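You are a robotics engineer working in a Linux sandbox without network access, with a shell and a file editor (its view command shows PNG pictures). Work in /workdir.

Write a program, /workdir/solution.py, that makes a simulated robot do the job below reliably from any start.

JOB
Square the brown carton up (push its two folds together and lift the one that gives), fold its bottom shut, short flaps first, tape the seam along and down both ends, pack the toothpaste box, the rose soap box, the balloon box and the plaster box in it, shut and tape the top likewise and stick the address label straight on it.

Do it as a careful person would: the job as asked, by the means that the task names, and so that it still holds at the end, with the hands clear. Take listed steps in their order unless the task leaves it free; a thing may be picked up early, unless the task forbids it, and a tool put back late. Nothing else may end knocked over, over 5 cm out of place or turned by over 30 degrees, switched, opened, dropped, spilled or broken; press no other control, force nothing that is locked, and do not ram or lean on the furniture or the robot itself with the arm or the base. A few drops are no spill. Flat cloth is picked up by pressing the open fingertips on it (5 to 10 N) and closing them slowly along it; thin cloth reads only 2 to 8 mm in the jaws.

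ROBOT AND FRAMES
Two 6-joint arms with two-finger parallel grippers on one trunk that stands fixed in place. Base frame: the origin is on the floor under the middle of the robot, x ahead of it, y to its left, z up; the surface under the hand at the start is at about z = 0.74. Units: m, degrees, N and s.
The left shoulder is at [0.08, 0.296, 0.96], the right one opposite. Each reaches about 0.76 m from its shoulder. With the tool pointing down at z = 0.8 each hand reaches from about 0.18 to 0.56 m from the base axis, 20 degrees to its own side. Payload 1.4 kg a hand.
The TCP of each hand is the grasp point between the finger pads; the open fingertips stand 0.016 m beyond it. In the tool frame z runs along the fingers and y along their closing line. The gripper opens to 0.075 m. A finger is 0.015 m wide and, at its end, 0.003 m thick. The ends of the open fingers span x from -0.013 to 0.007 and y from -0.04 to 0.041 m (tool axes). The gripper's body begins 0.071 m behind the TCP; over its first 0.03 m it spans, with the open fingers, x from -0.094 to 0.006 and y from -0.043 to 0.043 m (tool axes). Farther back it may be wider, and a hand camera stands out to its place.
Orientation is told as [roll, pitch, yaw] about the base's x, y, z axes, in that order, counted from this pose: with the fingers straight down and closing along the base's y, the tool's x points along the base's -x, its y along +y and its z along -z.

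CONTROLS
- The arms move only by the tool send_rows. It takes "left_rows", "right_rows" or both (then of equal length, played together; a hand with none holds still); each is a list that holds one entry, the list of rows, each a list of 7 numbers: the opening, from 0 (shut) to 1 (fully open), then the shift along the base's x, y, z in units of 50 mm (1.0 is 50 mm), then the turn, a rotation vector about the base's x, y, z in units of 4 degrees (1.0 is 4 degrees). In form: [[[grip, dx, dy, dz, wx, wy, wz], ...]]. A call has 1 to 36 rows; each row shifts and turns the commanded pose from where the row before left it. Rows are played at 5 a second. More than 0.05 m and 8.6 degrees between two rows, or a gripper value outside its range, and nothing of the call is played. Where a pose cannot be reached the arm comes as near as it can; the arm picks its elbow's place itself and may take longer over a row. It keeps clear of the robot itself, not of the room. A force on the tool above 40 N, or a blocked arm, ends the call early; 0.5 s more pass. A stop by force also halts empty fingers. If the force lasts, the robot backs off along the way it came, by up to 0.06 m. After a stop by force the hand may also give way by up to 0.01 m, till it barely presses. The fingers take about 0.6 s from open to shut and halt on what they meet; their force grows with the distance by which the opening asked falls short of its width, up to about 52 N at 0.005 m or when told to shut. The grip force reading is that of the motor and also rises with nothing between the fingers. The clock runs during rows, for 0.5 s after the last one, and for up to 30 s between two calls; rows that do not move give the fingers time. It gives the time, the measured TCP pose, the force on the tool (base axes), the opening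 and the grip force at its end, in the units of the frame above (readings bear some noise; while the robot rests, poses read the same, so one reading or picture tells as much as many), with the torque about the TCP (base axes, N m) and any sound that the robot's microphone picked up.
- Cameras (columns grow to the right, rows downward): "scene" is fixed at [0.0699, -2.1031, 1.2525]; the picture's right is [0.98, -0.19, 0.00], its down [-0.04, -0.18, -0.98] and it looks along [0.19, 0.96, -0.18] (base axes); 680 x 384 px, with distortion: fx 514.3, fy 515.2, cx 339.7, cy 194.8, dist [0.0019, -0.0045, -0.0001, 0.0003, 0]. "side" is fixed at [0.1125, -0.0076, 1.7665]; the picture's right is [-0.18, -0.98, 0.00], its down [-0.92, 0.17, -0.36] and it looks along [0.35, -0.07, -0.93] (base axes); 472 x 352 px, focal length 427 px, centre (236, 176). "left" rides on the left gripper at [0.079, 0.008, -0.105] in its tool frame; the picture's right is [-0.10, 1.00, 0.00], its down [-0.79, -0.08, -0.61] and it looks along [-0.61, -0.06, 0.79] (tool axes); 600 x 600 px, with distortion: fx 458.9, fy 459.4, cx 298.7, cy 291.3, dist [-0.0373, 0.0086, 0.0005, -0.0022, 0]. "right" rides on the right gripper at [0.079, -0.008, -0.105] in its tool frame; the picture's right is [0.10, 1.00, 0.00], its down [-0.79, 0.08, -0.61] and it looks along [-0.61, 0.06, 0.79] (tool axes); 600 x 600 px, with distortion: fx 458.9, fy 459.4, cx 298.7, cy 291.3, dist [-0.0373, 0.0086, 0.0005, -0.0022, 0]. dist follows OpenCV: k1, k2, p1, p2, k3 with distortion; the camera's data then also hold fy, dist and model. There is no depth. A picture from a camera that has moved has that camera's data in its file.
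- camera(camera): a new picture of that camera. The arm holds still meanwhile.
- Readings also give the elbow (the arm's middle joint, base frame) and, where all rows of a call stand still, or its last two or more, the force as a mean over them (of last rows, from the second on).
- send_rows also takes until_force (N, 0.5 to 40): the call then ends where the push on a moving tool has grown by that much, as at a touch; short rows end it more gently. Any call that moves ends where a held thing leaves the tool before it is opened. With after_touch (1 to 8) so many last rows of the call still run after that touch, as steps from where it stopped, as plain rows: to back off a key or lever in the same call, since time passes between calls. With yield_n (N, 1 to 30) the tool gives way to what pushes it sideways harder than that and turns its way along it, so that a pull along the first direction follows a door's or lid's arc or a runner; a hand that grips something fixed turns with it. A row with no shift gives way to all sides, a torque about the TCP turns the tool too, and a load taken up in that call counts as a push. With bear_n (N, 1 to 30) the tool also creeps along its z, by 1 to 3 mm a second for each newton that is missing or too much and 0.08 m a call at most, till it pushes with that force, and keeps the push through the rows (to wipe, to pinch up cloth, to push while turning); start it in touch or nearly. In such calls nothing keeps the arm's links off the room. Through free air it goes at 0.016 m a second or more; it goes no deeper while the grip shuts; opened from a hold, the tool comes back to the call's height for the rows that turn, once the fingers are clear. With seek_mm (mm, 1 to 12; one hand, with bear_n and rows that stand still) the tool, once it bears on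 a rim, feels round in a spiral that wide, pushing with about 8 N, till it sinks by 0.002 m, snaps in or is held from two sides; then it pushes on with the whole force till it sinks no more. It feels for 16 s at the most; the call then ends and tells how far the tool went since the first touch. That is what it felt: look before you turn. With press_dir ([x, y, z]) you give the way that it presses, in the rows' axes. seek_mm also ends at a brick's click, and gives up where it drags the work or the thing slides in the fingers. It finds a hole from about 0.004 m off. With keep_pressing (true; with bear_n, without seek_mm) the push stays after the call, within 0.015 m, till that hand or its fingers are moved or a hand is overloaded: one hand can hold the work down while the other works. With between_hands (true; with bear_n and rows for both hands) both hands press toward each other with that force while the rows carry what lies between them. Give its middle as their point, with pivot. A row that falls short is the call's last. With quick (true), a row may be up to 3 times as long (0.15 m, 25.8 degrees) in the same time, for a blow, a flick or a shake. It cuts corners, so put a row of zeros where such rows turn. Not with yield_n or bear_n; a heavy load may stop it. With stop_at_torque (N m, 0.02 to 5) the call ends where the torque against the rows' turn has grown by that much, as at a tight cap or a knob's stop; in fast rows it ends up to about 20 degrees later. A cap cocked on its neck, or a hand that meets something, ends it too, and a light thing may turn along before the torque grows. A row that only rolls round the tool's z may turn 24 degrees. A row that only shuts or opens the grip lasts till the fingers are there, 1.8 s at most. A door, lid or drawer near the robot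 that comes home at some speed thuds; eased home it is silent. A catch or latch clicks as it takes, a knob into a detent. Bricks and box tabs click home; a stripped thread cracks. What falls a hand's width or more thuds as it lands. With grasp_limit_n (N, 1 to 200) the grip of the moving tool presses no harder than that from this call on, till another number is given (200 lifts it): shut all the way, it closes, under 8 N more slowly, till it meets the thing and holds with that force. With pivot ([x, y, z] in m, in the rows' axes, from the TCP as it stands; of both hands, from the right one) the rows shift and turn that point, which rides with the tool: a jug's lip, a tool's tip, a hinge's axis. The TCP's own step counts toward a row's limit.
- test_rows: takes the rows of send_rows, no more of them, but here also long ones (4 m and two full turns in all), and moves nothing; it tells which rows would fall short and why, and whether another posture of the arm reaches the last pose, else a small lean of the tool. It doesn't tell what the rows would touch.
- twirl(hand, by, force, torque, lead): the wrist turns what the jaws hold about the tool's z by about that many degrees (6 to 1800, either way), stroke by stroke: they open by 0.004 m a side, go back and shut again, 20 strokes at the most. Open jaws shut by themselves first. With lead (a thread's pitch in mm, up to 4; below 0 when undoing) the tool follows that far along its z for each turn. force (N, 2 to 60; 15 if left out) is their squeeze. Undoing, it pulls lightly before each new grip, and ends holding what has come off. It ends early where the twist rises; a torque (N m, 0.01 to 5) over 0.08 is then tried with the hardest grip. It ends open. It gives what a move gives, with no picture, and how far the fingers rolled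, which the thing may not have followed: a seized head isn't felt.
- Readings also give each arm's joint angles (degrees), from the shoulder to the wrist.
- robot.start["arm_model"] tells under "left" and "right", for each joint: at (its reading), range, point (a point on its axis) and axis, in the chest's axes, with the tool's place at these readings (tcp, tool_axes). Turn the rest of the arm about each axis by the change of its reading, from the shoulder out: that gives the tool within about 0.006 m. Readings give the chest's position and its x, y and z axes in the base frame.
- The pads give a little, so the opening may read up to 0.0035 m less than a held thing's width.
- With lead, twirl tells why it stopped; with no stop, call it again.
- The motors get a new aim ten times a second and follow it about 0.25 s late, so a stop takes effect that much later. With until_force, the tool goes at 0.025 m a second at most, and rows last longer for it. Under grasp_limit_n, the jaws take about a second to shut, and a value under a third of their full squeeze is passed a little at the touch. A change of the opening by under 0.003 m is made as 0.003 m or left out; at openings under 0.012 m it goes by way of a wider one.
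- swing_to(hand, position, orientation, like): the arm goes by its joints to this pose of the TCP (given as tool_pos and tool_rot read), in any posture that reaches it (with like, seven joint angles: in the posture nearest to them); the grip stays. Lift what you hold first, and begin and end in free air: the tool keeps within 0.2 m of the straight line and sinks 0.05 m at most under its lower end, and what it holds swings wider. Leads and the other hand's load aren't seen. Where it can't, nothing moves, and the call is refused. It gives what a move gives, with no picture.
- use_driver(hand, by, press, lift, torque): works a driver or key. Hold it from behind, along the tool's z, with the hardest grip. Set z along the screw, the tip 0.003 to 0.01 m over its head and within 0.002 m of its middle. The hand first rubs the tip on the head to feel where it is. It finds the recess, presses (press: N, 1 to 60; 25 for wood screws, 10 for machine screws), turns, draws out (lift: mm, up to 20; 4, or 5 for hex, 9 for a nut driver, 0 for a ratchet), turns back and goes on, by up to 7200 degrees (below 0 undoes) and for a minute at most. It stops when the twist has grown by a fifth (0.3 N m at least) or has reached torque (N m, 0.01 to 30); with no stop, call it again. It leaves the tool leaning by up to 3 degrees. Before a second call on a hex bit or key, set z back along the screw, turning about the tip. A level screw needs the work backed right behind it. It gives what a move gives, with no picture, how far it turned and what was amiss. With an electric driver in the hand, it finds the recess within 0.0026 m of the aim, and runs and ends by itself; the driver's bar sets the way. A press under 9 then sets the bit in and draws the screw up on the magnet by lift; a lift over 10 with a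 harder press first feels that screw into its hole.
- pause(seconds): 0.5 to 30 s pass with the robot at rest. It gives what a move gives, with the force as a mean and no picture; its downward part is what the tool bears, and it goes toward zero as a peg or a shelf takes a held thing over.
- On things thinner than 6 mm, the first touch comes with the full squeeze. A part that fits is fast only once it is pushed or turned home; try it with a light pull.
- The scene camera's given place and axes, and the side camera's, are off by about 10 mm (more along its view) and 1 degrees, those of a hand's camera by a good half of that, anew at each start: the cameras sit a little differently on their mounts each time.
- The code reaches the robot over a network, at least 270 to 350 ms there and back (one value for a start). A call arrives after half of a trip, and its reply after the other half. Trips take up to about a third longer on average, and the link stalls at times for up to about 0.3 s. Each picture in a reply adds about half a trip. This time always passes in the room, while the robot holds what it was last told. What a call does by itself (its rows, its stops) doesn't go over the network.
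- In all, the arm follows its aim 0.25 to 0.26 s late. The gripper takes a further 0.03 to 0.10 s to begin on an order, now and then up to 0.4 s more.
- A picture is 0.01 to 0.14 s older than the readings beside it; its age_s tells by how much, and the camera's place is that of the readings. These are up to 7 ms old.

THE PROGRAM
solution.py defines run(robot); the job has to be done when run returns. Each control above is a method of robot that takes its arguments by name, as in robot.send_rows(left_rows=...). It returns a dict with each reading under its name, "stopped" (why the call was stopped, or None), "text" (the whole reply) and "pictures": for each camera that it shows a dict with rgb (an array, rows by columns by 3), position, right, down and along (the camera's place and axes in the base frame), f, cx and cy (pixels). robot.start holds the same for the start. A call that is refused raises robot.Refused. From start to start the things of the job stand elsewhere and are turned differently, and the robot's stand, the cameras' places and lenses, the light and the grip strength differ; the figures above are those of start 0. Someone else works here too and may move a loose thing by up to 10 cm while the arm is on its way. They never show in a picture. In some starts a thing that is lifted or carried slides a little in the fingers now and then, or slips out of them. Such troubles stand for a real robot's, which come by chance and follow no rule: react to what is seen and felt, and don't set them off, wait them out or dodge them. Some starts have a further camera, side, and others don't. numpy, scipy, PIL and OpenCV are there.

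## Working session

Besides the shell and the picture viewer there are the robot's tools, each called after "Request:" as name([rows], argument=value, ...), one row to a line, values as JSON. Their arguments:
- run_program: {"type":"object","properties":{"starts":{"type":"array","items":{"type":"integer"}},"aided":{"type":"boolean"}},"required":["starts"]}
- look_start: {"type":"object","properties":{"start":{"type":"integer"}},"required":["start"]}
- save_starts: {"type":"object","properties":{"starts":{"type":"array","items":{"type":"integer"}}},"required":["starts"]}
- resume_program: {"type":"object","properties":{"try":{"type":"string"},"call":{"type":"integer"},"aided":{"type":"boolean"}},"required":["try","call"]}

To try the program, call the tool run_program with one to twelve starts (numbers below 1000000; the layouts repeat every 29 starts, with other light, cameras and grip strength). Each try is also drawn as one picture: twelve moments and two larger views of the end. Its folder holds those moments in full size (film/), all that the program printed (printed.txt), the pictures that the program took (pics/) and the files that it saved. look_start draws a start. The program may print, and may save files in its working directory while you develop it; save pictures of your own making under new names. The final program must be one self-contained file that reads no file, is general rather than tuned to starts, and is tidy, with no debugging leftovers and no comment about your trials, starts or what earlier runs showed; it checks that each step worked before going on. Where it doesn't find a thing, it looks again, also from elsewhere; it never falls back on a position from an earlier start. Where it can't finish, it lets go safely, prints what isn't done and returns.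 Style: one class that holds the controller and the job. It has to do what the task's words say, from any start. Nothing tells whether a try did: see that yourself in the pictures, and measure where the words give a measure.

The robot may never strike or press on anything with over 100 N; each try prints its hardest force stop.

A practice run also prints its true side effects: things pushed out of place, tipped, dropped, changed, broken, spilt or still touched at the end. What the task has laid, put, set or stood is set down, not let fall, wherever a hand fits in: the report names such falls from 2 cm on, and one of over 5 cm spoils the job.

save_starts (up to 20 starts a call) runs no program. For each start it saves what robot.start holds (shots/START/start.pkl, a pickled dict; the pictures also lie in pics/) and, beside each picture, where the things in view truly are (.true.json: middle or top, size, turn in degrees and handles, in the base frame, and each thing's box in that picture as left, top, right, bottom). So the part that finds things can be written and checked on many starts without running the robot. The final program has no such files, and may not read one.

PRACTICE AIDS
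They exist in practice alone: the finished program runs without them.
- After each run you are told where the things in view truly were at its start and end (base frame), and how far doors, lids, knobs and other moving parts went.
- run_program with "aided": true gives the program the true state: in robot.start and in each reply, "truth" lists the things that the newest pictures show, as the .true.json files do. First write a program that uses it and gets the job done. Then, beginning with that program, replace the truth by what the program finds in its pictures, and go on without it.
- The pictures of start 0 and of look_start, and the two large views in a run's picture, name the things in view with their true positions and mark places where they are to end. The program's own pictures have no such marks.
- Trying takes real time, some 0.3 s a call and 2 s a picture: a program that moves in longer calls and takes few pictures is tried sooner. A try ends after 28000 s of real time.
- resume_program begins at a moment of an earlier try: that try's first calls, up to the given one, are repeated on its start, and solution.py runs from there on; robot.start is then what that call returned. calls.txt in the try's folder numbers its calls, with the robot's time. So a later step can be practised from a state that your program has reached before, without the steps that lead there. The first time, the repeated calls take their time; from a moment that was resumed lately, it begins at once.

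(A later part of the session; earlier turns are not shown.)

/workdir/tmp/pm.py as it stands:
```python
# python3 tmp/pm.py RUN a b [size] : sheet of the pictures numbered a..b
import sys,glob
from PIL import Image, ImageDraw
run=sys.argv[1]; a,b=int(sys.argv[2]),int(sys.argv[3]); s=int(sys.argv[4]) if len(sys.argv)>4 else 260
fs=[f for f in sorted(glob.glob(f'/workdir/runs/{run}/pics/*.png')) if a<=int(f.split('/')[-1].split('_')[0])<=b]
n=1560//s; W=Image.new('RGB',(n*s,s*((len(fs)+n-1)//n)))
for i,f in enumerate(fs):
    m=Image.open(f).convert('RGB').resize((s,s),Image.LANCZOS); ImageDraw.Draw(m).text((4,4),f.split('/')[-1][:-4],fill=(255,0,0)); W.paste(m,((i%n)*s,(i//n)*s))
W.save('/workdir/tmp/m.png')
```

View /workdir/tmp/m1.png

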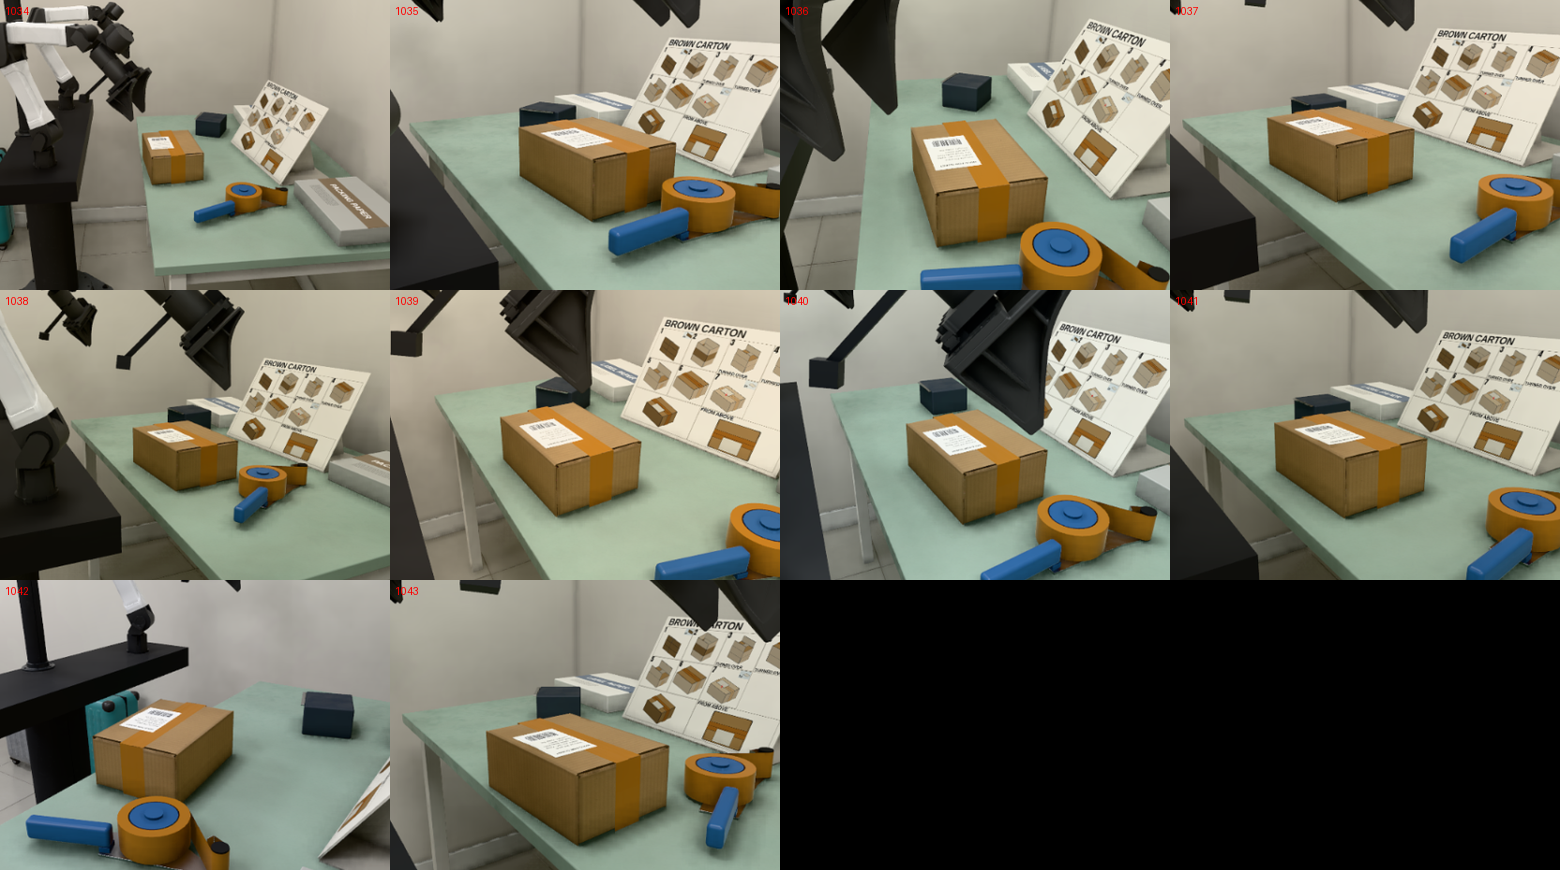

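View /workdir/tmp/m.png

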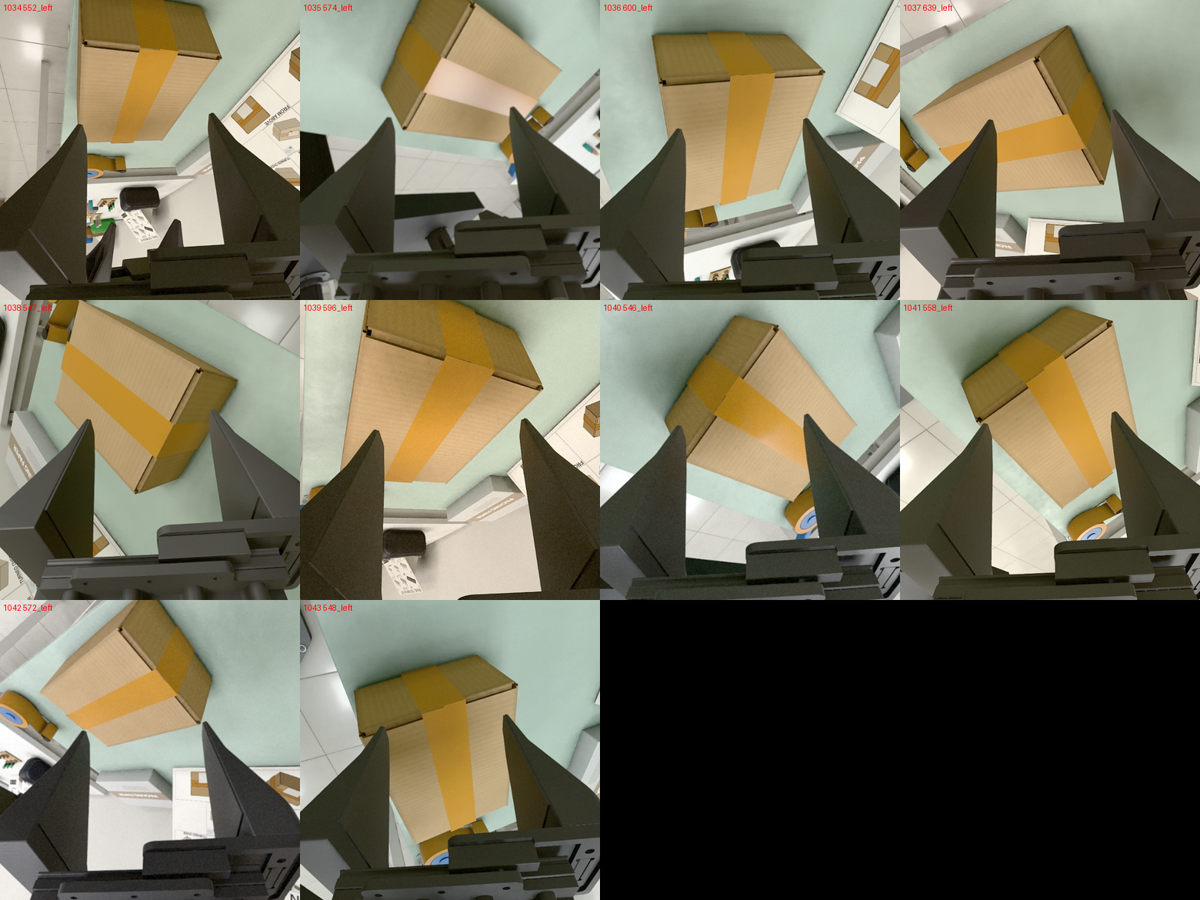

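```bash
cd /workdir && python3 tmp/pm.py 104_start1039 425 475 220
```

```text
(no output)
```

View /workdir/tmp/m.png

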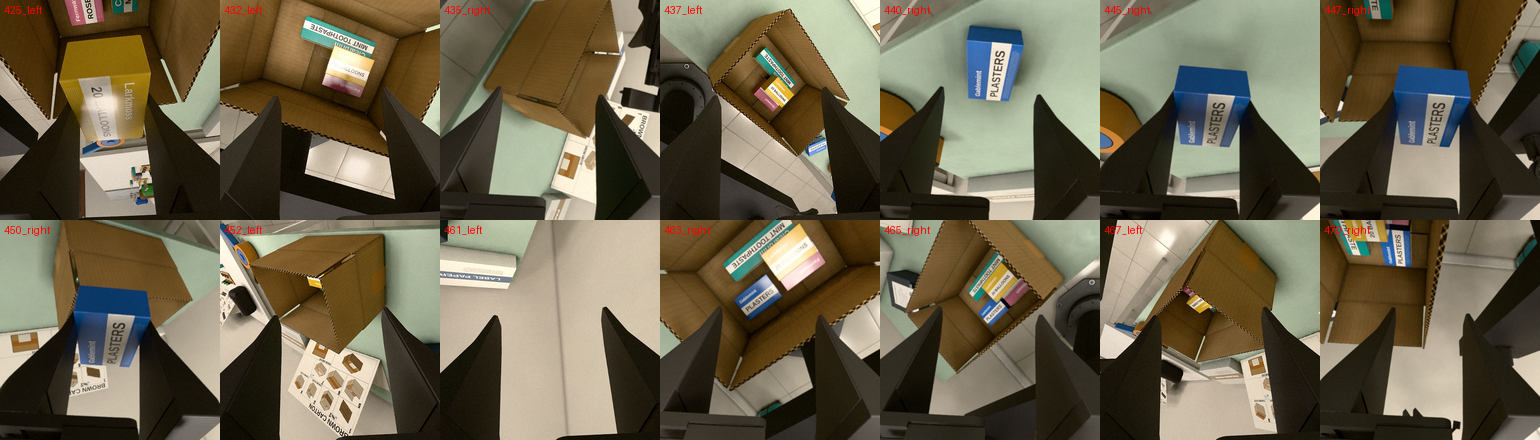

